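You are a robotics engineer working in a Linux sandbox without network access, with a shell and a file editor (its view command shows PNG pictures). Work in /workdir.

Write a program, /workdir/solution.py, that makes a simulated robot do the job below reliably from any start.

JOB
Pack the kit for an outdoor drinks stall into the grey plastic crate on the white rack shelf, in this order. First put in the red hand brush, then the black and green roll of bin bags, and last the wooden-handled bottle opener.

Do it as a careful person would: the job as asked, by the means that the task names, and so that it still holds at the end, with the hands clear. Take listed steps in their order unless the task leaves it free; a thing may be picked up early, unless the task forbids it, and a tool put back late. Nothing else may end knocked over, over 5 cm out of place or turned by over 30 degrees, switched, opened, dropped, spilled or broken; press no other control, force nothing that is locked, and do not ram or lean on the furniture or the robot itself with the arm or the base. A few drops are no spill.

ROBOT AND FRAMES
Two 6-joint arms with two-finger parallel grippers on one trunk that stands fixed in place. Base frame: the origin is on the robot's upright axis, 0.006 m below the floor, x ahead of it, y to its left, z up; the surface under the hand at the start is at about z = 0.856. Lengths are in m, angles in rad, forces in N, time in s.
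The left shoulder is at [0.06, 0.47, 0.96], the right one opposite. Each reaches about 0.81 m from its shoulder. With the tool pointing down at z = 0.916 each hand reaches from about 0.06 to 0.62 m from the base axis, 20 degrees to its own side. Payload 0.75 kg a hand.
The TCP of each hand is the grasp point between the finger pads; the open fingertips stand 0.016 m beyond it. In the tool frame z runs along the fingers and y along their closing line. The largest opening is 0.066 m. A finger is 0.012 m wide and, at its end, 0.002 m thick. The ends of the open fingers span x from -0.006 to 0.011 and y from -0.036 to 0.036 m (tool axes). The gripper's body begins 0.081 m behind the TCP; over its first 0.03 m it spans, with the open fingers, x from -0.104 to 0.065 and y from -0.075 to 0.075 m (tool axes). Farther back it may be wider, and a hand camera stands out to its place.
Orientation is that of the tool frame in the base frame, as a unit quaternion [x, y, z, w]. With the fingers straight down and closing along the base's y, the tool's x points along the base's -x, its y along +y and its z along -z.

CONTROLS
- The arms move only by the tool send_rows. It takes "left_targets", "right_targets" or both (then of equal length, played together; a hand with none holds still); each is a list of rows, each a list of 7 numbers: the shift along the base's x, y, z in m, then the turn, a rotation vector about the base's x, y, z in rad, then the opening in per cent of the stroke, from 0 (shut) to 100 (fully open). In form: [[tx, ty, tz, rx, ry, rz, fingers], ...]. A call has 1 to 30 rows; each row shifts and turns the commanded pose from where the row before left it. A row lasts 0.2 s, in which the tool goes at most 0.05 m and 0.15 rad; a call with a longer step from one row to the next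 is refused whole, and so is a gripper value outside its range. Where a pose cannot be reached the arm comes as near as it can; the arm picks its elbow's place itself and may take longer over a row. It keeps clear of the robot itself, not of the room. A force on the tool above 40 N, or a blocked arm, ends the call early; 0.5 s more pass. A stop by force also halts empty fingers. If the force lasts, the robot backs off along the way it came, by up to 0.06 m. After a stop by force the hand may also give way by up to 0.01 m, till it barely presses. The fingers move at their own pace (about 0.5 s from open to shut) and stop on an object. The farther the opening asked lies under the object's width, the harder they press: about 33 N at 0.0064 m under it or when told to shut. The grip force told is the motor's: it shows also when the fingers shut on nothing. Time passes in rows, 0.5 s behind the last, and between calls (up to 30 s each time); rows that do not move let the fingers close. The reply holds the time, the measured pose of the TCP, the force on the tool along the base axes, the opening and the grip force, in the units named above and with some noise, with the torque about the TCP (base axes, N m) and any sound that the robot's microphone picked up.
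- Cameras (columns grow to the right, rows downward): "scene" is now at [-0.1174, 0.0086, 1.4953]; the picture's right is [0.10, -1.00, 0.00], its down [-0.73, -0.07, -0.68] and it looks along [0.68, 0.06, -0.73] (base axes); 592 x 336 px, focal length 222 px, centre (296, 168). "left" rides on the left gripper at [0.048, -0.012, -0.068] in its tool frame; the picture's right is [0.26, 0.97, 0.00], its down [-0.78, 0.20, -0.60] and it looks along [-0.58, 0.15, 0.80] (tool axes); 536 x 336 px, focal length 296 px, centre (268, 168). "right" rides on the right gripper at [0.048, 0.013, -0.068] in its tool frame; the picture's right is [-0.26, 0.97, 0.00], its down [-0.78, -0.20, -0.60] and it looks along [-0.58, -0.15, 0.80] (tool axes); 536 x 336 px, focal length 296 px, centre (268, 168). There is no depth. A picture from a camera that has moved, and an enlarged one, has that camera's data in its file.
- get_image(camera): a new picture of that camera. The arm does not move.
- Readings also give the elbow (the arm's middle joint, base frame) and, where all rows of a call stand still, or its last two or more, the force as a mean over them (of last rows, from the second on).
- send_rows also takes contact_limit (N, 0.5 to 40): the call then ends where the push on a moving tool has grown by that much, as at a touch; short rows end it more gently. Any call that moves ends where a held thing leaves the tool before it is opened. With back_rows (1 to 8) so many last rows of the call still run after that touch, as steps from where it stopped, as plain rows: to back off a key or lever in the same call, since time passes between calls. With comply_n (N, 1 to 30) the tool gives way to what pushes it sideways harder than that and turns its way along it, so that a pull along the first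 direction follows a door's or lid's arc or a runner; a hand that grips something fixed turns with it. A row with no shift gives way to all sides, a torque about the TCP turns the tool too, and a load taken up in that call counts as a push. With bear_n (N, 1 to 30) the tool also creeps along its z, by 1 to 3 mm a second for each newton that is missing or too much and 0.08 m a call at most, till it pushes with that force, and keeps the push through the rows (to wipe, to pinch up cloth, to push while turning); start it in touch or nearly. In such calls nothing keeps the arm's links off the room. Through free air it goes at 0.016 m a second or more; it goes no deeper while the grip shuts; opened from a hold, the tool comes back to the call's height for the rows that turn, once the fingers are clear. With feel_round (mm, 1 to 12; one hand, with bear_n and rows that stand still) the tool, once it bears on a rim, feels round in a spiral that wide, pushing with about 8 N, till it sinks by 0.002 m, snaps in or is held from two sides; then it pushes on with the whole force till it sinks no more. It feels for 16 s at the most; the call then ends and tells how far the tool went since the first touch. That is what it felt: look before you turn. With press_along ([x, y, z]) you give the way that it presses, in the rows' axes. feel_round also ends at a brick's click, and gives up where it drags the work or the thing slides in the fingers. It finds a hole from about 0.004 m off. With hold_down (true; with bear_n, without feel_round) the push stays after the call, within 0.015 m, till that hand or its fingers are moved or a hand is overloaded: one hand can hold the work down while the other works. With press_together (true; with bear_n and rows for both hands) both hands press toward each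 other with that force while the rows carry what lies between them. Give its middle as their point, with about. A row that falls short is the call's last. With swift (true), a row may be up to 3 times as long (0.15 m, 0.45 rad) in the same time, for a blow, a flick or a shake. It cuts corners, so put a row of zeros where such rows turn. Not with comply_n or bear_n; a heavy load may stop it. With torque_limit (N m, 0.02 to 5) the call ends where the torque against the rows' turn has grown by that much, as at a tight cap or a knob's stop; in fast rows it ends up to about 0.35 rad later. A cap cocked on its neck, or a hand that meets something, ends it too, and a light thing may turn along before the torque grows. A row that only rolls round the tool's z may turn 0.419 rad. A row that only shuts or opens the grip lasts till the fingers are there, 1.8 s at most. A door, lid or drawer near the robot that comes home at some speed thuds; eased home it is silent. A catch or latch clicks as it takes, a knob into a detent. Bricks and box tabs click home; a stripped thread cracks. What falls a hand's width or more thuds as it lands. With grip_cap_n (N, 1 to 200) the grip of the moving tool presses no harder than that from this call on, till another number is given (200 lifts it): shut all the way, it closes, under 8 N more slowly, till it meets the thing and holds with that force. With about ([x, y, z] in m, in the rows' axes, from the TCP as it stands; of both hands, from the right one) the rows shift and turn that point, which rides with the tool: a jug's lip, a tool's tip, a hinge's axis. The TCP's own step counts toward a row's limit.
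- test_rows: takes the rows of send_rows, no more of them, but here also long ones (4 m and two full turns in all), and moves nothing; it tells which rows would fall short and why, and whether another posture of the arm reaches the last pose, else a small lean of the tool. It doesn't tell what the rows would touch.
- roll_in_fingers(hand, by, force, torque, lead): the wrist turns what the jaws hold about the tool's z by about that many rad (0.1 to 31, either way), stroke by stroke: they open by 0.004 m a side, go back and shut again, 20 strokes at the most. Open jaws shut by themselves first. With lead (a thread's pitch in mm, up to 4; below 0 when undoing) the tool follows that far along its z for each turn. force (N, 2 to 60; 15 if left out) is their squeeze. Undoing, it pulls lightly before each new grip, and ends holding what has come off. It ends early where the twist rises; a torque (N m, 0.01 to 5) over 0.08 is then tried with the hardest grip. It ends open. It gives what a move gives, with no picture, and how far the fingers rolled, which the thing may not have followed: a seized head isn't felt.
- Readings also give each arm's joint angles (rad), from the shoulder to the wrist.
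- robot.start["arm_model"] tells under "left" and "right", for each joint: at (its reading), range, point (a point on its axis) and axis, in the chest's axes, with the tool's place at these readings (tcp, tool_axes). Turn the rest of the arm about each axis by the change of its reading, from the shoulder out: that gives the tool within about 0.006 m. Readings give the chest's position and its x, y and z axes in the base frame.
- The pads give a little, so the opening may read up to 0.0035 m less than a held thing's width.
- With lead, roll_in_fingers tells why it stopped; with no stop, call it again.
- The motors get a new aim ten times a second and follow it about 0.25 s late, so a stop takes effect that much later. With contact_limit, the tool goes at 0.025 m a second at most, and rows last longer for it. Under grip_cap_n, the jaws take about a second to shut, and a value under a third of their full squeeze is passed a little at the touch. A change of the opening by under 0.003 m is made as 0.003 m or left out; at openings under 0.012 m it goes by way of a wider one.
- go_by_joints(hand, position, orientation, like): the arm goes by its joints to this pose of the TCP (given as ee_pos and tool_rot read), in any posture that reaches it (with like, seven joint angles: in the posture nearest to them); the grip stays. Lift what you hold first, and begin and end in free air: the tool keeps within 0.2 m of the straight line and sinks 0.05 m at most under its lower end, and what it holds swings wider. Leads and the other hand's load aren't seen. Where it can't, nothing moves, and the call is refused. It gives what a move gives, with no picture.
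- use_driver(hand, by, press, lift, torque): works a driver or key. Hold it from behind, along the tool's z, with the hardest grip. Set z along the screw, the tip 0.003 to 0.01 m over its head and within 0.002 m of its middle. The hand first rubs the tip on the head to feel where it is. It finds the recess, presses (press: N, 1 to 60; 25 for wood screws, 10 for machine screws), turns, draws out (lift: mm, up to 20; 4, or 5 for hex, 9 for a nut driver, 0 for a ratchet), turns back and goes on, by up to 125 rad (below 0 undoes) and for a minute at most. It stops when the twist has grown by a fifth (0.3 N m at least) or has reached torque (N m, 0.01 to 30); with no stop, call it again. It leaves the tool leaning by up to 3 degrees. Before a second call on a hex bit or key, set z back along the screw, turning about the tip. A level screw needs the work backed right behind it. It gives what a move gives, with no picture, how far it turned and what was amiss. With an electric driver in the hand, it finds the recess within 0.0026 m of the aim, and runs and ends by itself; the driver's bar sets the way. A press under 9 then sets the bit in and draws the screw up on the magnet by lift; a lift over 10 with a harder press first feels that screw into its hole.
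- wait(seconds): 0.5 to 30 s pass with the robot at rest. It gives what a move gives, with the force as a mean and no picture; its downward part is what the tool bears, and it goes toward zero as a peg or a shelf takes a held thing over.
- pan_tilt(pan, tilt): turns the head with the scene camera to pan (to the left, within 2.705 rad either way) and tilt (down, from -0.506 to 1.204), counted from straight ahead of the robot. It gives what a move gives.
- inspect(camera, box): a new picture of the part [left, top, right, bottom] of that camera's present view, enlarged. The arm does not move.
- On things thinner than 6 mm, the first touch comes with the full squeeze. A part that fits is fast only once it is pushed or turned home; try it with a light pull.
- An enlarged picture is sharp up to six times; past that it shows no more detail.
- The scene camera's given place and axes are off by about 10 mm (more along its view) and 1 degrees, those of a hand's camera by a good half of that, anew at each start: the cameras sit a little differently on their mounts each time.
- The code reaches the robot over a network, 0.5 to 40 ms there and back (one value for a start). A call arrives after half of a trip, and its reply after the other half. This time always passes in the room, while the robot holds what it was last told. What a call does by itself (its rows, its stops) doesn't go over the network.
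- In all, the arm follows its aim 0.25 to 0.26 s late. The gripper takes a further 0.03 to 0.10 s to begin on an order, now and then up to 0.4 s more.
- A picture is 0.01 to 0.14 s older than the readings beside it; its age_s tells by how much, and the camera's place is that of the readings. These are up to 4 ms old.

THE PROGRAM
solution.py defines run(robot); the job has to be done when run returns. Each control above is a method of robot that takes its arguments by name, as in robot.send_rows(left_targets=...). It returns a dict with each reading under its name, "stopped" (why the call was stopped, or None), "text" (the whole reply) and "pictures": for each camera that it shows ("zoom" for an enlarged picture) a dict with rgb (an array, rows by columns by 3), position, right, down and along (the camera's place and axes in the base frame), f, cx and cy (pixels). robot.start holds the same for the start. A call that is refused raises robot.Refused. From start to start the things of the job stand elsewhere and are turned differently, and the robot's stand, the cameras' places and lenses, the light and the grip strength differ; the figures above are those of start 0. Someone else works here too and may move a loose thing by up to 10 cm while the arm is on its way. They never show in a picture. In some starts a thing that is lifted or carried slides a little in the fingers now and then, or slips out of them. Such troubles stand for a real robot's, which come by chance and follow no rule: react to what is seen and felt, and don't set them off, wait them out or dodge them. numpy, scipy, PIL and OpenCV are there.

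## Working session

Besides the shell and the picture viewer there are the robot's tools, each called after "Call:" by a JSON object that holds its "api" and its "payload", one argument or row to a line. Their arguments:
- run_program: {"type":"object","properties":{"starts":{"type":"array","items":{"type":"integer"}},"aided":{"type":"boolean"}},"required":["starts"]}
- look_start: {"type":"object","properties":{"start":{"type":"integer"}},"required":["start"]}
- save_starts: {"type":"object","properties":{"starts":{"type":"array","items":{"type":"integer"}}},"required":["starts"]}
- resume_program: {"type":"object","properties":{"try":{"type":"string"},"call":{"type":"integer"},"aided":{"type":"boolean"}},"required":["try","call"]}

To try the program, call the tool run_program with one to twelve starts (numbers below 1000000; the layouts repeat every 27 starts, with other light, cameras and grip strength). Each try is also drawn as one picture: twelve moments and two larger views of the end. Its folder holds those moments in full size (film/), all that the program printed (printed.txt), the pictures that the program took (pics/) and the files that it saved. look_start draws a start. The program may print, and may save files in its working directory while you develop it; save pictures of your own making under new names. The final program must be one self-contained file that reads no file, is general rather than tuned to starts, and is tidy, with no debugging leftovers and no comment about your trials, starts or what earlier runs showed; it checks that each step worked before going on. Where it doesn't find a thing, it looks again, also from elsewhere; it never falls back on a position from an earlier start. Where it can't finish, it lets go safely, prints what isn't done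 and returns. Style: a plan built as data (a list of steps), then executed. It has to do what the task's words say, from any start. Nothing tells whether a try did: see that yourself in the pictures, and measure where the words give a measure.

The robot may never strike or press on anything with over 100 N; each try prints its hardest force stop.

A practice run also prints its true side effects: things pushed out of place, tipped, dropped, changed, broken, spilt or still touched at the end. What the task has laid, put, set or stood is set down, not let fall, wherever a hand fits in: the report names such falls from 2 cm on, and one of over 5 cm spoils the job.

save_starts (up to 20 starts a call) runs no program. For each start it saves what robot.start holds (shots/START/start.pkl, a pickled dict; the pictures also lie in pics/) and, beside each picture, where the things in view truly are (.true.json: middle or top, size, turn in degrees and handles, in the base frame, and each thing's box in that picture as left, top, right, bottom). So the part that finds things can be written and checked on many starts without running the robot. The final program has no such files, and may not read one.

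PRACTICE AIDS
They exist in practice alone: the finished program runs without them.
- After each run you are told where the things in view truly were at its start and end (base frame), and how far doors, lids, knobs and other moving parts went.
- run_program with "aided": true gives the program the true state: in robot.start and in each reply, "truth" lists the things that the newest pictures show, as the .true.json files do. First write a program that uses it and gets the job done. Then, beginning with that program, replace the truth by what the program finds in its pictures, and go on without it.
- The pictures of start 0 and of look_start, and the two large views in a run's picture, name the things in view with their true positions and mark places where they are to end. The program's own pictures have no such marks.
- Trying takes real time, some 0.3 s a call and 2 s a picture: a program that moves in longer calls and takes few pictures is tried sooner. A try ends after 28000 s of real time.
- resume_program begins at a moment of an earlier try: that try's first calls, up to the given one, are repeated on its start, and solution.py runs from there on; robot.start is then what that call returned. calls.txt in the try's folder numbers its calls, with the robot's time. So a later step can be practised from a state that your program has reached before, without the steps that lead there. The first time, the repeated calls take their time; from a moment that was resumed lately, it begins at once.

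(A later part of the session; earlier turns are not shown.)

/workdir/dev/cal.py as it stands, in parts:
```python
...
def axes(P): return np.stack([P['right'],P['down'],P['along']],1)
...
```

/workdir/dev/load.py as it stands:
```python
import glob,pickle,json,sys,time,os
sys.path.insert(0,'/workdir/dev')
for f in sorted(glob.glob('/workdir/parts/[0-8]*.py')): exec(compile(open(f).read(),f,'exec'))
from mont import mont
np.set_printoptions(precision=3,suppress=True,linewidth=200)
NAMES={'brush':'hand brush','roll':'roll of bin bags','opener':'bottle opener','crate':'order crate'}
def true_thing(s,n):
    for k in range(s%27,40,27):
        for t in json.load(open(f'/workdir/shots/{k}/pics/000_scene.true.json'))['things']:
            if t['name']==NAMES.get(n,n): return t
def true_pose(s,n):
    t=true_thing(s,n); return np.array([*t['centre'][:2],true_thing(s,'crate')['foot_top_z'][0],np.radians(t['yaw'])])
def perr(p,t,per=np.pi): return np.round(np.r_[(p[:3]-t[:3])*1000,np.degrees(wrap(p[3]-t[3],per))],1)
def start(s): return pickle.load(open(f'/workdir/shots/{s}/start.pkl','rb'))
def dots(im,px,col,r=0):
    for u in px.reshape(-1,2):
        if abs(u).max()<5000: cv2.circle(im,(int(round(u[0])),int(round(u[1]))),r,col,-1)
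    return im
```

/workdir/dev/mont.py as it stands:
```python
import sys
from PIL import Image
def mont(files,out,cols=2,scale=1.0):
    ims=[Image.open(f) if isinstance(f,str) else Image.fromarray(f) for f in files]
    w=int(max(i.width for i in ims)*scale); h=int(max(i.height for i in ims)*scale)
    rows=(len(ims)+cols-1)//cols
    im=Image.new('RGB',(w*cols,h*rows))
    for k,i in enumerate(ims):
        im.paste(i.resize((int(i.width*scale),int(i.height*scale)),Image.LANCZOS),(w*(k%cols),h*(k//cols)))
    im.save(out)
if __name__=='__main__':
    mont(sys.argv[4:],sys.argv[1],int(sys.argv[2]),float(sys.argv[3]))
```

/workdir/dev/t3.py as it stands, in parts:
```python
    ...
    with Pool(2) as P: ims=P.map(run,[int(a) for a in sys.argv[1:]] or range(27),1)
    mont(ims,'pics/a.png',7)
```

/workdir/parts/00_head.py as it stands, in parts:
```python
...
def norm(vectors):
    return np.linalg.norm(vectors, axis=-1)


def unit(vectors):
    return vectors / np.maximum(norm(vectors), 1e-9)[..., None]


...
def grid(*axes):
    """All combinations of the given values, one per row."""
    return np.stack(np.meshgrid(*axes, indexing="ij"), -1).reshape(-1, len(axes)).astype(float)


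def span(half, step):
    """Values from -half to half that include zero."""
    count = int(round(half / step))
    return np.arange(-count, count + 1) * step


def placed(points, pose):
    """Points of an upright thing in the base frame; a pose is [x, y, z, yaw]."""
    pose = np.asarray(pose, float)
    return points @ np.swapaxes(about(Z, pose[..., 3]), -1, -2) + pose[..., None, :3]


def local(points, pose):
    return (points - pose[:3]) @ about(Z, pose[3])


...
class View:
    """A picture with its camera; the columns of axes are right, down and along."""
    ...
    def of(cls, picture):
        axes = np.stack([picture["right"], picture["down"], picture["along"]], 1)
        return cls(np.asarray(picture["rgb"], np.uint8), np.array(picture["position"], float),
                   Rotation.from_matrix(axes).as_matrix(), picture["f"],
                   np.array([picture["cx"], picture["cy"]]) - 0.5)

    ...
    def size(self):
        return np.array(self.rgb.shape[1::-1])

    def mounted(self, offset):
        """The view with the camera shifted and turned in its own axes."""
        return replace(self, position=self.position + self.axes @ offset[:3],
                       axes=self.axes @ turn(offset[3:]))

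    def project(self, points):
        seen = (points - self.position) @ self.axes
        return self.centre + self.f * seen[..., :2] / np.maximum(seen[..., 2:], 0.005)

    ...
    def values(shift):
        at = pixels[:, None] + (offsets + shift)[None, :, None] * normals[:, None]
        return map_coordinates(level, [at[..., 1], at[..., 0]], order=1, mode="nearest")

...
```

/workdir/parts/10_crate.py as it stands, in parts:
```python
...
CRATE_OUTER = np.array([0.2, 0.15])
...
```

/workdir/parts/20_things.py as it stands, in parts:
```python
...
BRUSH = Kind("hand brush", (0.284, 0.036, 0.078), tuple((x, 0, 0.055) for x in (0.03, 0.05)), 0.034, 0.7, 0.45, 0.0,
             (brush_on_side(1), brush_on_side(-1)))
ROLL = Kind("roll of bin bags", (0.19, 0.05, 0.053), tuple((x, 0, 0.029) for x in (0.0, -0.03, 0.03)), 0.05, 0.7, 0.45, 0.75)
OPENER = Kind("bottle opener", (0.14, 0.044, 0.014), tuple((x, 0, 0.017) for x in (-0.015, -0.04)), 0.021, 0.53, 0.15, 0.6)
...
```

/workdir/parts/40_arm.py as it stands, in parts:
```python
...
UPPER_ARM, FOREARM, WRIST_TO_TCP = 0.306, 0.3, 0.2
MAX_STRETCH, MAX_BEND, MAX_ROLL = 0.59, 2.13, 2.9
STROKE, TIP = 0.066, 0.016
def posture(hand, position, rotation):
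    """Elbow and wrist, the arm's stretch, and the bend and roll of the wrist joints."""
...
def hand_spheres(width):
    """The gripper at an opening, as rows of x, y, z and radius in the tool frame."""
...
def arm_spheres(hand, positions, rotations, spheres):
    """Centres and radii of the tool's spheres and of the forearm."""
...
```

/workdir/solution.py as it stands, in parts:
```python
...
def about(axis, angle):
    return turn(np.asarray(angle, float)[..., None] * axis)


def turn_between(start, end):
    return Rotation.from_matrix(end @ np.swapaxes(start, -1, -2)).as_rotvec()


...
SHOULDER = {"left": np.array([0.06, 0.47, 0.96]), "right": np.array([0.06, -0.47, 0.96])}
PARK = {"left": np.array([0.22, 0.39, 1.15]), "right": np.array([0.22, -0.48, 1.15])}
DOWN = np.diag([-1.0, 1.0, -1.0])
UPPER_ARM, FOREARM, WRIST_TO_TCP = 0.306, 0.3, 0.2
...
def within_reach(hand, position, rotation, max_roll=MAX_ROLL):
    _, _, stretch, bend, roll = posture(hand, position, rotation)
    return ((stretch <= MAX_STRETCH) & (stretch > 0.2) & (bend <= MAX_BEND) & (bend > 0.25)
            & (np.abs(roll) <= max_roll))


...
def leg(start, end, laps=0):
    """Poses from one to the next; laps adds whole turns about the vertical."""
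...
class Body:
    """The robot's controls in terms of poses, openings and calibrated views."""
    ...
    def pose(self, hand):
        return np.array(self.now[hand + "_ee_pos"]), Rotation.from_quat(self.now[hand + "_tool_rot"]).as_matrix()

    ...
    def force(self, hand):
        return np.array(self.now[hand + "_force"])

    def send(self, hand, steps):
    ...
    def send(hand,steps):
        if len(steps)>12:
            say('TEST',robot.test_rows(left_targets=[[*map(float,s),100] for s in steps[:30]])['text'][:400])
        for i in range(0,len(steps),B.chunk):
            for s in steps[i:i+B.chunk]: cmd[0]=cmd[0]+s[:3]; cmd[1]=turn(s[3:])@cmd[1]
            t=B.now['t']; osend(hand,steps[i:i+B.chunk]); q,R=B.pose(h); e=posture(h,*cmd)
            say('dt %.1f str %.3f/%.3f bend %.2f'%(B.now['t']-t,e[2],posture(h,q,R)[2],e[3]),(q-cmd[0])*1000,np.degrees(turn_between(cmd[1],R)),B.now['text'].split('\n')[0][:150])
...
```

```bash
cd /workdir; cat runs/009_start0/out.txt
```

```text
TEST every row is in reach
dt 8.6 str 0.477/0.478 bend 1.45 [-1.4 -2.6  1.4] [-0.1 -0.3 -0.1] t: 8.6
TEST every row is in reach
dt 6.7 str 0.587/0.588 bend 1.15 [ 0.  -2.5 -1.1] [0.3 0.1 0.1] t: 15.3
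dt 2.3 str 0.549/0.549 bend 0.92 [ -1.2   0.4 -27.5] [1.9 2.3 0.5] t: 17.6
TEST every row is in reach
dt 6.8 str 0.576/0.574 bend 1.98 [ 2.4 -0.7 -7.8] [0.8 0.4 0.4] t: 24.4
dt 2.7 str 0.494/0.494 bend 1.55 [ -0.5  -2.3 -11.2] [ 1.2  1.1 -0.1] t: 27.1
TEST every row is in reach
dt 1.9 str 0.564/0.564 bend 1.93 [-0.2 -0.6 -2.1] [ 0.3 -0.2 -0.4] t: 29.0
dt 1.7 str 0.557/0.558 bend 1.78 [  4.6  -3.5 -13.3] [ 1.6  1.  -0.5] t: 30.7
dt 1.8 str 0.563/0.561 bend 1.59 [-4.3  1.1 -2.9] [ 1.   0.4 -0. ] t: 32.5
dt 1.8 str 0.594/0.596 bend 1.47 [-2.9 -2.  -5.2] [ 1.3  1.  -0.2] t: 34.3
dt 1.7 str 0.593/0.595 bend 1.25 [ 0.7 -2.3  0.3] [ 0.5 -0.2  0.3] t: 36.0
dt 1.7 str 0.554/0.556 bend 0.97 [  0.2  -2.8 -28.2] [ 1.9  2.3 -0.1] t: 37.7
dt 0.9 str 0.554/0.556 bend 0.97 [  0.1  -2.8 -28.1] [ 1.9  2.3 -0.1] t: 38.6
TEST every row is in reach
dt 2.0 str 0.590/0.593 bend 1.21 [  1.5  -0.9 -15. ] [1.8 1.8 0.6] t: 40.6
dt 1.7 str 0.593/0.595 bend 1.36 [  8.6  -2.4 -27.4] [2.1 2.1 0.8] t: 42.3
dt 1.7 str 0.579/0.581 bend 1.64 [  8.3  -3.  -17.9] [1.9 1.2 0.7] t: 44.0
dt 1.7 str 0.568/0.570 bend 1.81 [  8.5  -4.  -13.2] [1.4 0.8 0.6] t: 45.7
dt 1.8 str 0.574/0.574 bend 1.98 [ 1.5  0.4 -1.3] [0.3 0.3 0.3] t: 47.5
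dt 1.7 str 0.505/0.508 bend 1.61 [ 3.1 -3.9 -8.8] [1.2 1.  0.4] t: 49.2
dt 1.3 str 0.491/0.492 bend 1.54 [  1.8  -2.4 -10.9] [1.2 1.  0.4] t: 50.5
t: 50.5
left_ee_pos: [0.3023, 0.1433, 1.0282]
left_tool_rot: [0.358, 0.933, -0.015, -0.026]
left_force: [11.7, -14.8, 5.9]
left_mean force: [12.25, -15.41, 5.48]
left_wrist_torque: [0.23, 0.32, 0.06]
left_width: 0.0659
left_grasp_force: 0.1
left_joint angles: [0.908, 0.183, 0.0, 1.443, 0.052, 1.546, 0.171]
left_elbow: [0.13, 0.381, 1.244]
right_ee_pos: [0.2999, -0.4695, 1.1575]
right_tool_rot: [-0.002, 1.0, 0.001, -0.004]
right_force: [-0.8, 1.2, -0.6]
right_mean force: [-0.67, 0.27, -1.31]
right_wrist_torque: [0.01, -0.3, -0.01]
right_width: 0.0659
right_grasp_force: 0.0
right_joint angles: [0.0, -0.337, 0.0, 1.588, 0.002, 1.901, -0.003]
right_elbow: [0.017, -0.4699, 1.2629]
left joints allow a turn about the tool's z of: [3.142, -2.793]
chest position: [0.0001, 0.0001, 0.96]
chest axes: [[1.0, 0.0, 0.0], [0.0, 1.0, 0.0], [0.0, 0.0, 1.0]]
head pan, tilt: [0.096, 0.82]
```

```bash
cd /workdir; cat > dev/probe5.py <<'E'

import pickle
def run(robot):
    B=Body(robot); L=[]; rng=np.random.default_rng(1)
    for h,sg in (('left',-1),('right',1)):
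        cmd=list(B.pose(h))
        def fk(q):
            az,sh,fo,pi,ro,tw=q; d=np.array([np.cos(az),np.sin(az),0]); R=about(Z,az)@about(X,ro)@about(Y,-pi)@DOWN@about(Z,tw)
            return SHOULDER[h]+UPPER_ARM*(d*np.cos(sh)+Z*np.sin(sh))+FOREARM*(d*np.cos(sh+fo)+Z*np.sin(sh+fo))+.2*R[:,2],R
        def play(ps):
            steps=[]
            for p,R in ps: steps.append(np.r_[p-cmd[0],turn_between(cmd[1],R)]); cmd[:]=p,R
            B.send(h,np.array(steps+[np.zeros(6)])); L.append((h,tuple(cmd),B.pose(h),B.force(h),B.now[h+'_joint angles']))
        q=np.array([sg*.9,1.6,-1.5,.2,0,0]); play(list(zip(*leg(cmd,fk(q)))))
        for i in range(45):
            while True:
                n=q+rng.normal(size=6)*[.1,.2,.2,.2,.2,.3]; p,R=fk(n)
                if .75<sg*n[0]<1.2 and 1.08<p[2]<1.25 and within_reach(h,p,R) and -2.1<n[2]<-.55 and -.1<n[3]<1.2 and abs(n[4])<.5 and abs(n[5])<1.5 and n[1]<1.9: break
            play([fk(q+(n-q)*s) for s in np.linspace(0,1,int(abs(n-q).sum()/.06)+3)[1:]]); q=n
        play(list(zip(*leg(cmd,(PARK[h],DOWN)))))
    pickle.dump(L,open('log.pkl','wb'))
E
cat parts/[0-8]*.py dev/probe5.py > solution.py
```

```text
(no output)
```

Call:
{"api": "run_program", "payload": {
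  "starts": [12,5],
  "aided": true
}}

```text
start 12: the program ran to its end; ended at 374 s after 94 calls; force stops 0; side effects: none; picture: runs/010_start12/film.png
truly, at the start (base frame, m): hand brush middle [0.425, 0.229, 0.884], turned 87.0 degrees; order crate middle [0.699, 0.171, 0.93], turned -18.0 degrees; roll of bin bags middle [0.444, -0.305, 0.872], turned -118.0 degrees; bottle opener middle [0.394, -0.124, 0.852], turned 179.0 degrees; right curtain middle [0.611, 0.589, 1.204], slid to 0.6446 (shut 0.0, open 0.806); ring pull middle [0.638, -0.542, 1.009], turned to -0.0 degrees (shut 0.0, open 85.0); ring pull middle [0.609, -0.637, 1.009], turned to -0.0 degrees (shut 0.0, open 85.0); bean packet middle [0.606, 0.455, 0.905], turned -94.0 degrees; wheat beer can middle [0.639, -0.542, 0.929], turned -106.0 degrees; wheat beer can middle [0.61, -0.637, 0.929], turned -114.0 degrees
truly, at the end (base frame, m): hand brush middle [0.425, 0.229, 0.884], turned 87.0 degrees; order crate middle [0.699, 0.171, 0.93], turned -18.0 degrees; roll of bin bags middle [0.444, -0.305, 0.872], turned -118.0 degrees; bottle opener middle [0.394, -0.124, 0.852], turned 179.0 degrees; ring pull middle [0.609, -0.637, 1.009], turned to -0.0 degrees (shut 0.0, open 85.0); right curtain middle [0.611, 0.589, 1.204], slid to 0.6446 (shut 0.0, open 0.806); ring pull middle [0.638, -0.542, 1.009], turned to -0.0 degrees (shut 0.0, open 85.0)
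truly, parts that move: right curtain slides from 0 (shut) to 806 (open) mm: 644.6 at the start, 644.6 to 644.6 on the way, 644.6 at the end; ring pull turns from 0 (shut) to 85 (open) degrees: -0 at the start, -0 to -0 on the way, -0 at the end; ring pull turns from 0 (shut) to 85 (open) degrees: -0 at the start, -0 to -0 on the way, -0 at the end

start 5: the program ran to its end; ended at 371 s after 94 calls; force stops 0; side effects: none; picture: runs/010_start5/film.png
truly, at the start (base frame, m): hand brush middle [0.232, 0.142, 0.88], turned -90.0 degrees; order crate middle [0.53, 0.065, 0.927], turned 27.0 degrees; roll of bin bags middle [0.455, -0.345, 0.868], turned 131.0 degrees; bottle opener middle [0.227, -0.173, 0.848], turned 112.0 degrees; right curtain middle [0.445, 0.496, 1.201], slid to 0.6446 (shut 0.0, open 0.806); bean packet middle [0.451, 0.363, 0.902], turned -90.0 degrees
truly, at the end (base frame, m): hand brush middle [0.232, 0.142, 0.88], turned -90.0 degrees; order crate middle [0.53, 0.065, 0.927], turned 27.0 degrees; roll of bin bags middle [0.455, -0.345, 0.868], turned 131.0 degrees; bottle opener middle [0.227, -0.173, 0.848], turned 112.0 degrees; right curtain middle [0.445, 0.496, 1.201], slid to 0.6446 (shut 0.0, open 0.806); bean packet middle [0.451, 0.363, 0.902], turned -90.0 degrees; ring pull middle [0.557, -0.629, 1.005], turned to -0.0 degrees (shut 0.0, open 85.0); ring pull middle [0.534, -0.726, 1.005], turned to -0.0 degrees (shut 0.0, open 85.0); wheat beer can middle [0.558, -0.629, 0.925], turned -102.0 degrees
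truly, parts that move: right curtain slides from 0 (shut) to 806 (open) mm: 644.6 at the start, 644.6 to 644.6 on the way, 644.6 at the end; ring pull turns from 0 (shut) to 85 (open) degrees: -0 at the start, -0 to -0 on the way, -0 at the end; ring pull turns from 0 (shut) to 85 (open) degrees: -0 at the start, -0 to -0 on the way, -0 at the end
```

```bash
cd /workdir; export OMP_NUM_THREADS=1 OPENBLAS_NUM_THREADS=1; cat > dev/t5.py <<'E'
from load import *
def ang(h,p,R):
    e,w,s,b,r=posture(h,p,R); u=e-SHOULDER[h]; f=w-e; l=w-SHOULDER[h]; d=unit(l*[1,1,0])
    a=np.arctan2(u[2],u@d); return np.array([np.arctan2(l[1],l[0]),a,np.arctan2(f[2],f@d)-a,b,r]),[(p-SHOULDER[h])@d,(w-SHOULDER[h])@d,(p-e)@d]
for run in ('010_start12','010_start5'):
  L=pickle.load(open(f'runs/{run}/log.pkl','rb'))
  for h in SHOULDER:
    M=[e for e in L if e[0]==h][:-1]
    C=np.array([ang(h,*e[1])[0] for e in M]); Q=np.array([ang(h,*e[2])[0] for e in M]); V=np.array([ang(h,*e[2])[1] for e in M])[1:]
    D=np.diff(Q,axis=0); E=(C-Q)[1:]
    for j,n in enumerate(['waist','shoulder','elbow','bend','roll']):
        o=[]
        for sg in (1,-1):
            k=sg*D[:,j]>0.015; x=V[k,1 if j==1 else 2]; y=E[k,j]; c=np.polyfit(x,y,1)
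            o.append('%+d: %.4f±%.4f fit %.3f x %+.3f ±%.4f'%(sg,y.mean(),y.std(),*c,(y-np.polyval(c,x)).std()))
        print(run[4:],h[0],n.ljust(8),' | '.join(o))
E
python dev/t5.py
```

```text
start12 l waist    +1: 0.0133±0.0069 fit 0.025 x +0.004 ±0.0066 | -1: 0.0084±0.0080 fit 0.046 x -0.010 ±0.0074
start12 l shoulder +1: 0.0232±0.0062 fit 0.074 x +0.004 ±0.0044 | -1: -0.0014±0.0044 fit 0.025 x -0.009 ±0.0041
start12 l elbow    +1: 0.0089±0.0053 fit 0.014 x +0.004 ±0.0052 | -1: -0.0036±0.0069 fit 0.032 x -0.016 ±0.0066
start12 l bend     +1: 0.0020±0.0068 fit 0.057 x -0.020 ±0.0054 | -1: -0.0045±0.0067 fit 0.015 x -0.010 ±0.0067
start12 l roll     +1: 0.0192±0.0211 fit 0.169 x -0.048 ±0.0181 | -1: 0.0176±0.0189 fit 0.197 x -0.058 ±0.0122
start12 r waist    +1: -0.0054±0.0031 fit -0.010 x -0.002 ±0.0030 | -1: -0.0096±0.0023 fit -0.005 x -0.008 ±0.0023
start12 r shoulder +1: 0.0244±0.0053 fit 0.086 x -0.001 ±0.0032 | -1: -0.0047±0.0029 fit 0.019 x -0.011 ±0.0027
start12 r elbow    +1: 0.0116±0.0045 fit 0.046 x -0.003 ±0.0038 | -1: -0.0045±0.0042 fit 0.041 x -0.020 ±0.0035
start12 r bend     +1: 0.0049±0.0041 fit 0.034 x -0.006 ±0.0037 | -1: -0.0043±0.0059 fit 0.052 x -0.024 ±0.0051
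start12 r roll     +1: -0.0096±0.0096 fit -0.132 x +0.035 ±0.0056 | -1: -0.0156±0.0093 fit -0.109 x +0.024 ±0.0071
start5 l waist    +1: 0.0086±0.0062 fit 0.032 x -0.004 ±0.0056 | -1: 0.0047±0.0074 fit 0.059 x -0.018 ±0.0063
start5 l shoulder +1: 0.0217±0.0064 fit 0.088 x -0.001 ±0.0038 | -1: -0.0053±0.0028 fit 0.010 x -0.008 ±0.0027
start5 l elbow    +1: 0.0110±0.0048 fit 0.016 x +0.005 ±0.0047 | -1: -0.0025±0.0048 fit 0.040 x -0.019 ±0.0042
start5 l bend     +1: 0.0012±0.0044 fit 0.031 x -0.011 ±0.0039 | -1: -0.0032±0.0063 fit 0.033 x -0.017 ±0.0060
start5 l roll     +1: 0.0176±0.0166 fit 0.152 x -0.042 ±0.0135 | -1: 0.0130±0.0177 fit 0.164 x -0.050 ±0.0130
start5 r waist    +1: 0.0050±0.0047 fit -0.015 x +0.010 ±0.0046 | -1: -0.0004±0.0048 fit 0.016 x -0.006 ±0.0047
start5 r shoulder +1: 0.0137±0.0043 fit 0.046 x +0.000 ±0.0037 | -1: -0.0156±0.0033 fit -0.034 x -0.004 ±0.0029
start5 r elbow    +1: 0.0129±0.0103 fit 0.101 x -0.021 ±0.0084 | -1: 0.0010±0.0072 fit 0.075 x -0.027 ±0.0059
start5 r bend     +1: 0.0006±0.0052 fit 0.036 x -0.011 ±0.0049 | -1: -0.0006±0.0062 fit 0.063 x -0.024 ±0.0052
start5 r roll     +1: 0.0028±0.0055 fit -0.011 x +0.007 ±0.0054 | -1: -0.0004±0.0081 fit 0.016 x -0.006 ±0.0081
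```

```bash
cd /workdir; export OMP_NUM_THREADS=1 OPENBLAS_NUM_THREADS=1; cat > dev/t6.py <<'E'
from load import *
o=[]
for s in range(27):
    c=true_pose(s,'crate'); P=placed(grid(span(.138,.002),span(.088,.002),[0]),c)
    o.append('%d:%.0f/%.0f'%(s,*[1000*norm((P-SHOULDER[h])[:,:2]).min() for h in SHOULDER]))
print(' '.join(o))
for s in (27,28,29,39): print(json.load(open(f'/workdir/shots/{s}/pics/000_scene.true.json'))['things'][0], true_thing(s%27,json.load(open(f'/workdir/shots/{s}/pics/000_scene.true.json'))['things'][0]['name'])['centre'])
E
python dev/t6.py; sed -i 's/MAX_STRETCH, MAX_BEND, MAX_ROLL = 0.59,/MAX_STRETCH, MAX_BEND, MAX_ROLL = 0.585,/' parts/40_arm.py; time python dev/t3.py
```

```text
0:497/628 1:528/643 2:493/554 3:513/678 4:499/556 5:496/552 6:489/649 7:489/673 8:502/532 9:543/674 10:550/496 11:479/669 12:562/769 13:469/613 14:514/638 15:478/509 16:470/580 17:415/597 18:527/538 19:517/708 20:520/610 21:475/559 22:594/736 23:512/474 24:427/591 25:505/553 26:471/617
{'name': 'hand brush', 'centre': [0.264, 0.177, 0.895], 'size': [0.284, 0.036, 0.078], 'yaw': -43.0, 'tilt': 0, 'foot_top_z': [0.856, 0.934], 'handles': [[0.202, 0.235, 0.919]], 'box': [205, 160, 284, 216]} [0.264, 0.177, 0.895]
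{'name': 'hand brush', 'centre': [0.249, 0.245, 0.881], 'size': [0.284, 0.036, 0.078], 'yaw': -57.0, 'tilt': 0, 'foot_top_z': [0.843, 0.92], 'handles': [[0.203, 0.316, 0.906]], 'box': [121, 174, 232, 239]} [0.249, 0.245, 0.881]
{'name': 'hand brush', 'centre': [0.288, 0.192, 0.897], 'size': [0.284, 0.036, 0.078], 'yaw': -61.0, 'tilt': 0, 'foot_top_z': [0.858, 0.935], 'handles': [[0.246, 0.266, 0.921]], 'box': [202, 163, 282, 196]} [0.288, 0.192, 0.897]
{'name': 'hand brush', 'centre': [0.425, 0.229, 0.884], 'size': [0.284, 0.036, 0.078], 'yaw': 87.0, 'tilt': 0, 'foot_top_z': [0.845, 0.923], 'handles': [[0.42, 0.144, 0.908]], 'box': [187, 229, 266, 240]} [0.425, 0.229, 0.884]
0 bru l> c30 p-10 l26/-32 g83/32/40 6s | r~ | bag l> c20 p20 l0/-17 g53/21/17 | ope l> c11 p-10 l0/0 g25/8/9
1 bru l> c29 p-10 l-26/32 g59/39/35 6s | r~ | bag l> c19 p-10 l0/-26 g46/31/17 | r~ | ope l> c8 p-10 l0/9 g42/13/13
2 r~ | bru l> c27 p-10 l0/-32 g40/32/27 3s | r~ | bag l> c14 p-20 l0/17 g45/22/19 | r~ | ope l> c6 p-10 l0/0 g30/20/16
3 bru l> c48 p-10 l0/-32 g89/22/30 4s | r~ | bag l> c26 p-30 l0/17 g58/21/15 | ope l> c13 p10 l0/0 g99/8/11
4 bru l> c33 p0 l26/32 g14/29/27 6s | r~ | bag l> c24 p-10 l-26/26 g24/12/11 | r~ | ope l> c7 p10 l9/-9 g24/19/17
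5 bru l> c24 p-10 l26/32 g26/32/37 8s | r~ | bag l> c12 p-20 l-9/-17 g21/24/24 | r~ | ope l> c3 p10 l0/0 g41/16/21
6 bru l> c23 p-10 l-17/32 g30/39/35 5s | r~ | bag l> c17 p-10 l17/-26 g29/30/17 | ope l> c8 p-10 l-9/9 g57/13/13
8 bru l> c26 p-20 l17/-32 g21/19/25 7s | bag r> c12 p-20 l0/0 g93/17/25 | r~ | ope l> c5 p-10 l-9/0 g29/18/19
7 bru l> c28 p-10 l17/32 g20/33/27 5s | r~ | bag l> c19 p10 l-9/26 g29/28/17 | r~ | ope l> c10 p-10 l-9/0 g44/14/8
10 bru r> c20 p-10 l9/32 g25/40/37 6s | bag r> c15 p20 l0/17 g99/26/24 | ope r> c11 p10 l-9/0 g16/10/11
9 bru l> c66 p-20 l0/32 g46/32/27 4s | r~ | bag l> c29 p20 l0/17 g47/22/20 | r~ | ope l> c18 p10 l9/-17 g55/18/7
12 bru l> c65 p-20 l-9/32 g28/33/36 3s | r~ | bag l> c57 p-20 l0/-9 g33/21/22 | r~ | ope l> c90 p10 l0/-9 g52/-4/-5
13 bru l> c14 p-10 l0/-32 g32/32/27 7s | r~ | bag l> c4 p20 l0/-17 g45/29/24 | ope l> c2 p-10 l-9/0 g38/30/31
14 bru l> c29 p-20 l-9/32 g26/41/27 4s | r~ | bag l> c17 p-20 l9/-17 g29/30/24 | r~ | ope l> c16 p-10 l-9/0 g34/14/7
15 bru l> c14 p-10 l26/-32 g34/23/27 9s | bag r> c8 p-20 l0/0 g39/28/33 | r~ | ope l> c8 p-20 l-9/-9 g17/19/18
16 bru l> c20 p-10 l-26/-32 g25/41/27 7s | r~ | bag l> c7 p20 l0/-26 g50/34/24 | ope l> c3 p10 l9/9 g54/14/21
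17 bru l> c13 p-10 l-17/37 g24/37/27 10s | r~ | bag l> c8 p-10 l-17/-17 g22/32/32 | r~ | ope l> c2 p-10 l-9/-9 g24/23/24
18 bru l> c31 p-20 l0/-32 g80/32/40 5s | r~ | bag l> c19 p-20 l0/0 g33/18/15 | ope r> c13 p-20 l0/-9 g86/13/13
19 bru l> c55 p0 l0/-32 g34/27/27 4s | r~ | bag l> c44 p-20 l0/-26 g36/12/11 | r~ | ope l> c15 p0 l0/9 g46/5/8
20 bru l> c48 p-10 l0/32 g35/22/30 5s | r~ | bag l> c33 p30 l0/17 g50/18/15 | r~ | ope l> c13 p-10 l0/0 g55/9/9
21 bru l> c21 p-10 l17/-32 g25/31/39 7s | r~ | bag l> c11 p20 l9/-17 g23/21/16 | ope l> c5 p-10 l-9/0 g32/15/21
23 bru r> c12 p-20 l17/32 g27/42/27 10s | bag r> c8 p-10 l0/0 g39/23/27 | r~ | ope l> c5 p10 l9/-9 g17/21/27
24 bru l> c12 p0 l9/-32 g27/32/37 11s | bag r> c74 p-30 l-9/-9 g31/7/5 | bottle opener NONE
25 bru l> c21 p-20 l0/-32 g50/41/27 7s | r~ | bag l> c10 p-10 l-9/9 g26/30/27 | ope r> c11 p-10 l0/-17 g90/16/18
26 bru l> c17 p-10 l-9/-32 g50/42/47 7s | r~ | bag l> c7 p20 l0/-17 g68/21/16 | ope l> c3 p-10 l-9/0 g86/23/21multiprocessing.pool.RemoteTraceback: 
"""
Traceback (most recent call last):
  File "/workdir/dev/t3.py", line 5, in run
    cur=true_thing(s,'right curtain') or dict(axis=[1,0],centre=[.57,.58]); ax=np.array(cur['axis'][:2]); ax/=norm(ax); lat=np.array([-ax[1],ax[0]])
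                                                                                                          ^^^^^^^^^^^^
numpy._core._exceptions._UFuncOutputCastingError: Cannot cast ufunc 'divide' output from dtype('float64') to dtype('int64') with casting rule 'same_kind'
"""

The above exception was the direct cause of the following exception:

Traceback (most recent call last):
  File "/workdir/dev/t3.py", line 38, in <module>
    with Pool(2) as P: ims=P.map(run,[int(a) for a in sys.argv[1:]] or range(27),1)
                           ~~~~~^^^^^^^^^^^^^^^^^^^^^^^^^^^^^^^^^^^^^^^^^^^^^^^^^^^
numpy._core._exceptions._UFuncOutputCastingError: Cannot cast ufunc 'divide' output from dtype('float64') to dtype('int64') with casting rule 'same_kind'

real	3m13.513s
user	5m41.005s
sys	0m33.515s
```

```bash
cd /workdir; export OMP_NUM_THREADS=1 OPENBLAS_NUM_THREADS=1; cat > dev/t7.py <<'E'
from load import *
ims=[]
for s in (1,3,9,12,14,18,19,20,22,24):
    im=np.full((260,300,3),255,np.uint8)
    def px(q): return np.int32(np.c_[170-q[:,1]*260,265-q[:,0]*260])
    def poly(pose,h,col): cv2.polylines(im,[px(placed(np.array([[a*h[0],b*h[1],0] for a,b in((-1,-1),(1,-1),(1,1),(-1,1))]),pose))],True,col,1,cv2.LINE_AA)
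    poly(true_pose(s,'crate'),CRATE_OUTER,(0,0,0))
    for n,k,col in (('brush',BRUSH,(255,0,0)),('roll',ROLL,(0,150,0)),('opener',OPENER,(150,90,0))):
        poly(true_pose(s,n),np.array(k.size)/2,col); dots(im,px(placed(np.array([[k.size[0]/3,0,0]]),true_pose(s,n))),col,3)
    t=true_thing(s,'bean packet')
    if t: poly(true_pose(s,'bean packet'),np.array(t['size'])/2,(200,0,200)); print(s,t['size'],t['centre'],t['yaw'])
    dots(im,px(np.array(list(SHOULDER.values()))),(0,0,255),4); cv2.circle(im,tuple(px(SHOULDER['left'][None])[0].tolist()),int(.56*260),(150,150,255))
    cv2.putText(im,str(s),(2,14),0,.5,(0,0,0)); ims.append(im)
mont(ims,'pics/a.png',4)
E
python dev/t7.py; python dev/mont.py pics/b.png 2 1 shots/22/pics/000_scene.png shots/12/pics/000_scene.png
```

```text
1 [0.1, 0.029, 0.135] [0.512, 0.377, 0.903] -93.0
3 [0.1, 0.029, 0.135] [0.578, 0.473, 0.916] -96.0
9 [0.1, 0.029, 0.135] [0.476, 0.396, 0.912] -84.0
12 [0.1, 0.029, 0.135] [0.606, 0.455, 0.905] -94.0
14 [0.1, 0.029, 0.135] [0.529, 0.402, 0.909] -91.0
18 [0.1, 0.029, 0.135] [0.47, 0.4, 0.904] -89.0
19 [0.1, 0.029, 0.135] [0.579, 0.445, 0.916] -87.0
20 [0.1, 0.029, 0.135] [0.498, 0.381, 0.907] -91.0
24 [0.1, 0.029, 0.135] [0.467, 0.465, 0.902] -85.0
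```

View /workdir/pics/a.png

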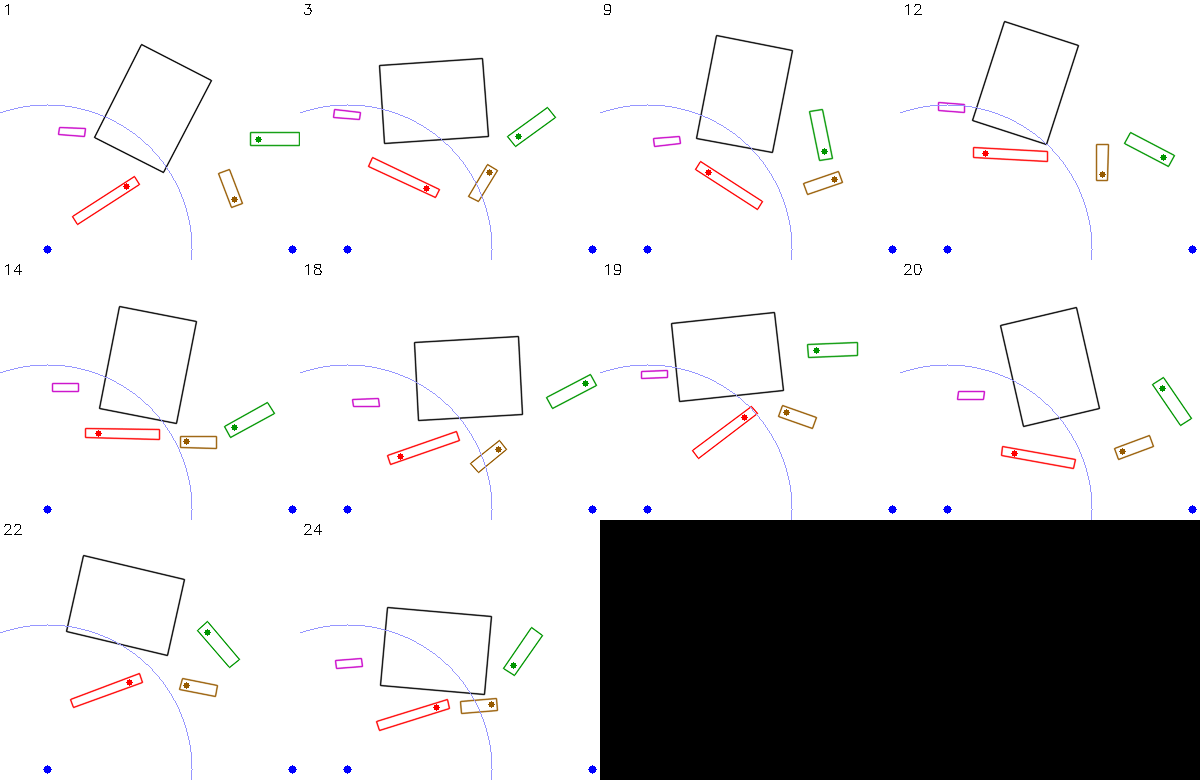

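View /workdir/pics/b.png

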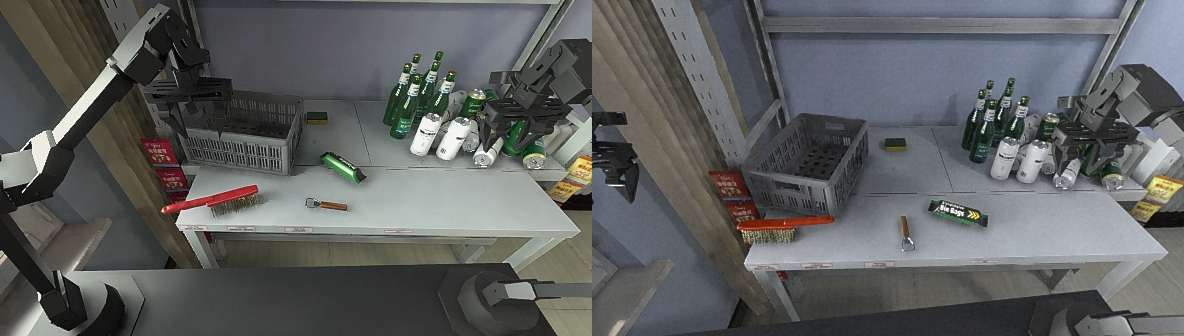

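```bash
cd /workdir; export OMP_NUM_THREADS=1 OPENBLAS_NUM_THREADS=1; cat > dev/t8.py <<'E'
from load import *
ims=[]
for run,tags in (('007_start0',[('down hand brush','left'),('down roll of bin bags','right')]),('007_start12',[('down hand brush','left'),('over roll of bin bags','right')])):
    L=pickle.load(open(f'runs/{run}/log.pkl','rb'))
    for tag,h in tags:
        e=[e for e in L if e['tag']==tag][-1]; v=View.of(e['pics']['zoom']).mounted(e['mount']['scene']); n=e['now']
        p,R=np.array(n[h+'_ee_pos']),Rotation.from_quat(n[h+'_tool_rot']).as_matrix()
        C,r=arm_spheres(h,p,R,hand_spheres(n[h+'_width'])); im=np.uint8(255*(v.rgb/255)**.6)
        for c,q in zip(C,r):
            if q>.018: cv2.circle(im,tuple(np.int32(v.project(c)).tolist()),int(q*v.f/((c-v.position)@v.axes[:,2])),(255,255,0),1)
        ims.append(im)
mont(ims,'pics/a.png',2)
E
python dev/t8.py
```

```text
(no output)
```

View /workdir/pics/a.png

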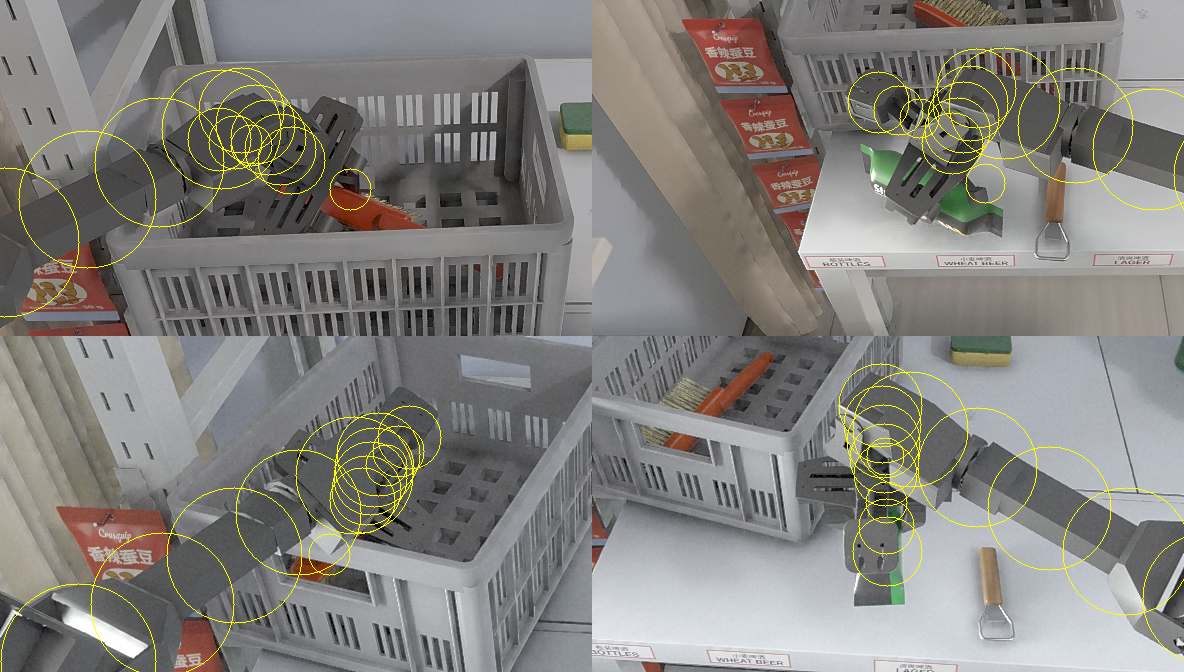

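```bash
cd /workdir; export OMP_NUM_THREADS=1 OPENBLAS_NUM_THREADS=1; cat > dev/t9.py <<'E'
from load import *
for s in range(27):
    cur=true_thing(s,'right curtain')
    if not cur: continue
    ax=unit(np.array(cur['axis'][:2])); fr=np.r_[cur['centre'][:2],0,np.arctan2(ax[1],ax[0])]
    cans=[t['centre'] for k in range(s,40,27) for t in json.load(open(f'shots/{k}/pics/000_scene.true.json'))['things'] if t['name'] in('wheat beer can','ring pull')]
    f=lambda p:'%5.2f %5.2f'%tuple(local(np.array(p[:3]),fr)[:2])
    c=max(cans,key=lambda c:c[1]) if cans else None
    print('%2d'%s,'%3.0f'%np.degrees(fr[3]),'|'.join(f(true_pose(s,n)) for n in ('crate','brush','roll','opener')),'| can',f(c) if c else '', '%.2f'%norm((np.array(c)-true_pose(s,'roll')[:3])[:2]) if c else '')
E
python dev/t9.py; python - <<'E'
import sys; sys.path.insert(0,'dev')
from load import *
ims=[]
for r in ('007_start0','007_start12'):
    L=pickle.load(open(f'runs/{r}/log.pkl','rb')); ims.append(L[0]['pics']['zoom']['rgb'])
    for e in L:
        if e['tag'].startswith(('hover','left')): ims.append(list(e['pics'].values())[0]['rgb'])
print(len(ims)); mont([np.uint8(i) for i in ims],'pics/a.png',3,.75)
E
```

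```text
 0   1  0.08 -0.43|-0.26 -0.35| 0.01 -0.76|-0.20 -0.55 | can  0.11 -1.13 0.38
 1  -3  0.11 -0.44|-0.25 -0.28| 0.02 -0.91|-0.18 -0.75 | can  
 2   6  0.06 -0.52|-0.18 -0.35|-0.03 -0.87|-0.20 -0.73 | can  0.11 -1.12 0.29
 3  -6  0.09 -0.46|-0.21 -0.38| 0.03 -0.84|-0.20 -0.68 | can  0.10 -1.13 0.29
 4   5  0.05 -0.48|-0.22 -0.36|-0.11 -0.85|-0.20 -0.62 | can  0.11 -1.13 0.35
 5   1  0.08 -0.43|-0.22 -0.35| 0.00 -0.84|-0.22 -0.67 | can  
 6  -5  0.05 -0.41|-0.24 -0.36|-0.05 -0.81|-0.23 -0.64 | can  0.11 -1.13 0.35
 7   5  0.10 -0.44|-0.17 -0.36| 0.10 -0.84|-0.21 -0.67 | can  0.10 -1.13 0.29
 8   5  0.02 -0.56|-0.25 -0.34|-0.02 -0.92|-0.21 -0.75 | can  0.11 -1.13 0.24
 9   6  0.15 -0.45|-0.19 -0.35|-0.04 -0.73|-0.22 -0.71 | can  0.10 -1.13 0.42
10  -6  0.02 -0.45|-0.21 -0.36|-0.14 -0.89|-0.21 -0.57 | can  
12  -4  0.12 -0.41|-0.16 -0.37|-0.10 -0.90|-0.17 -0.73 | can  0.11 -1.13 0.31
13   6  0.06 -0.48|-0.22 -0.38| 0.02 -0.85|-0.22 -0.65 | can  
14  -1  0.10 -0.45|-0.17 -0.36|-0.11 -0.84|-0.20 -0.65 | can  0.10 -1.13 0.35
15  -2 -0.00 -0.52|-0.23 -0.37|-0.06 -0.85|-0.22 -0.71 | can  
16   3  0.06 -0.49|-0.19 -0.38|-0.13 -0.87|-0.20 -0.65 | can  
17   2  0.04 -0.43|-0.22 -0.45| 0.10 -0.84|-0.19 -0.71 | can  0.11 -1.12 0.28
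18   1  0.09 -0.53|-0.17 -0.35| 0.04 -0.92|-0.21 -0.60 | can  
19   3  0.06 -0.42|-0.23 -0.40| 0.06 -0.82|-0.19 -0.68 | can  
20  -2  0.12 -0.43|-0.23 -0.40| 0.00 -0.91|-0.18 -0.77 | can  
21  -4  0.02 -0.44|-0.22 -0.35|-0.13 -0.88|-0.22 -0.59 | can  
23   1  0.02 -0.57|-0.22 -0.36|-0.03 -0.90|-0.20 -0.63 | can  
24   5  0.02 -0.47|-0.21 -0.36|-0.01 -0.80|-0.20 -0.62 | can  0.11 -1.13 0.34
25   5  0.04 -0.53|-0.23 -0.36| 0.03 -0.93|-0.24 -0.71 | can  
26   2  0.10 -0.46|-0.21 -0.35|-0.11 -0.86|-0.18 -0.65 | can  0.11 -1.13 0.34
11
```

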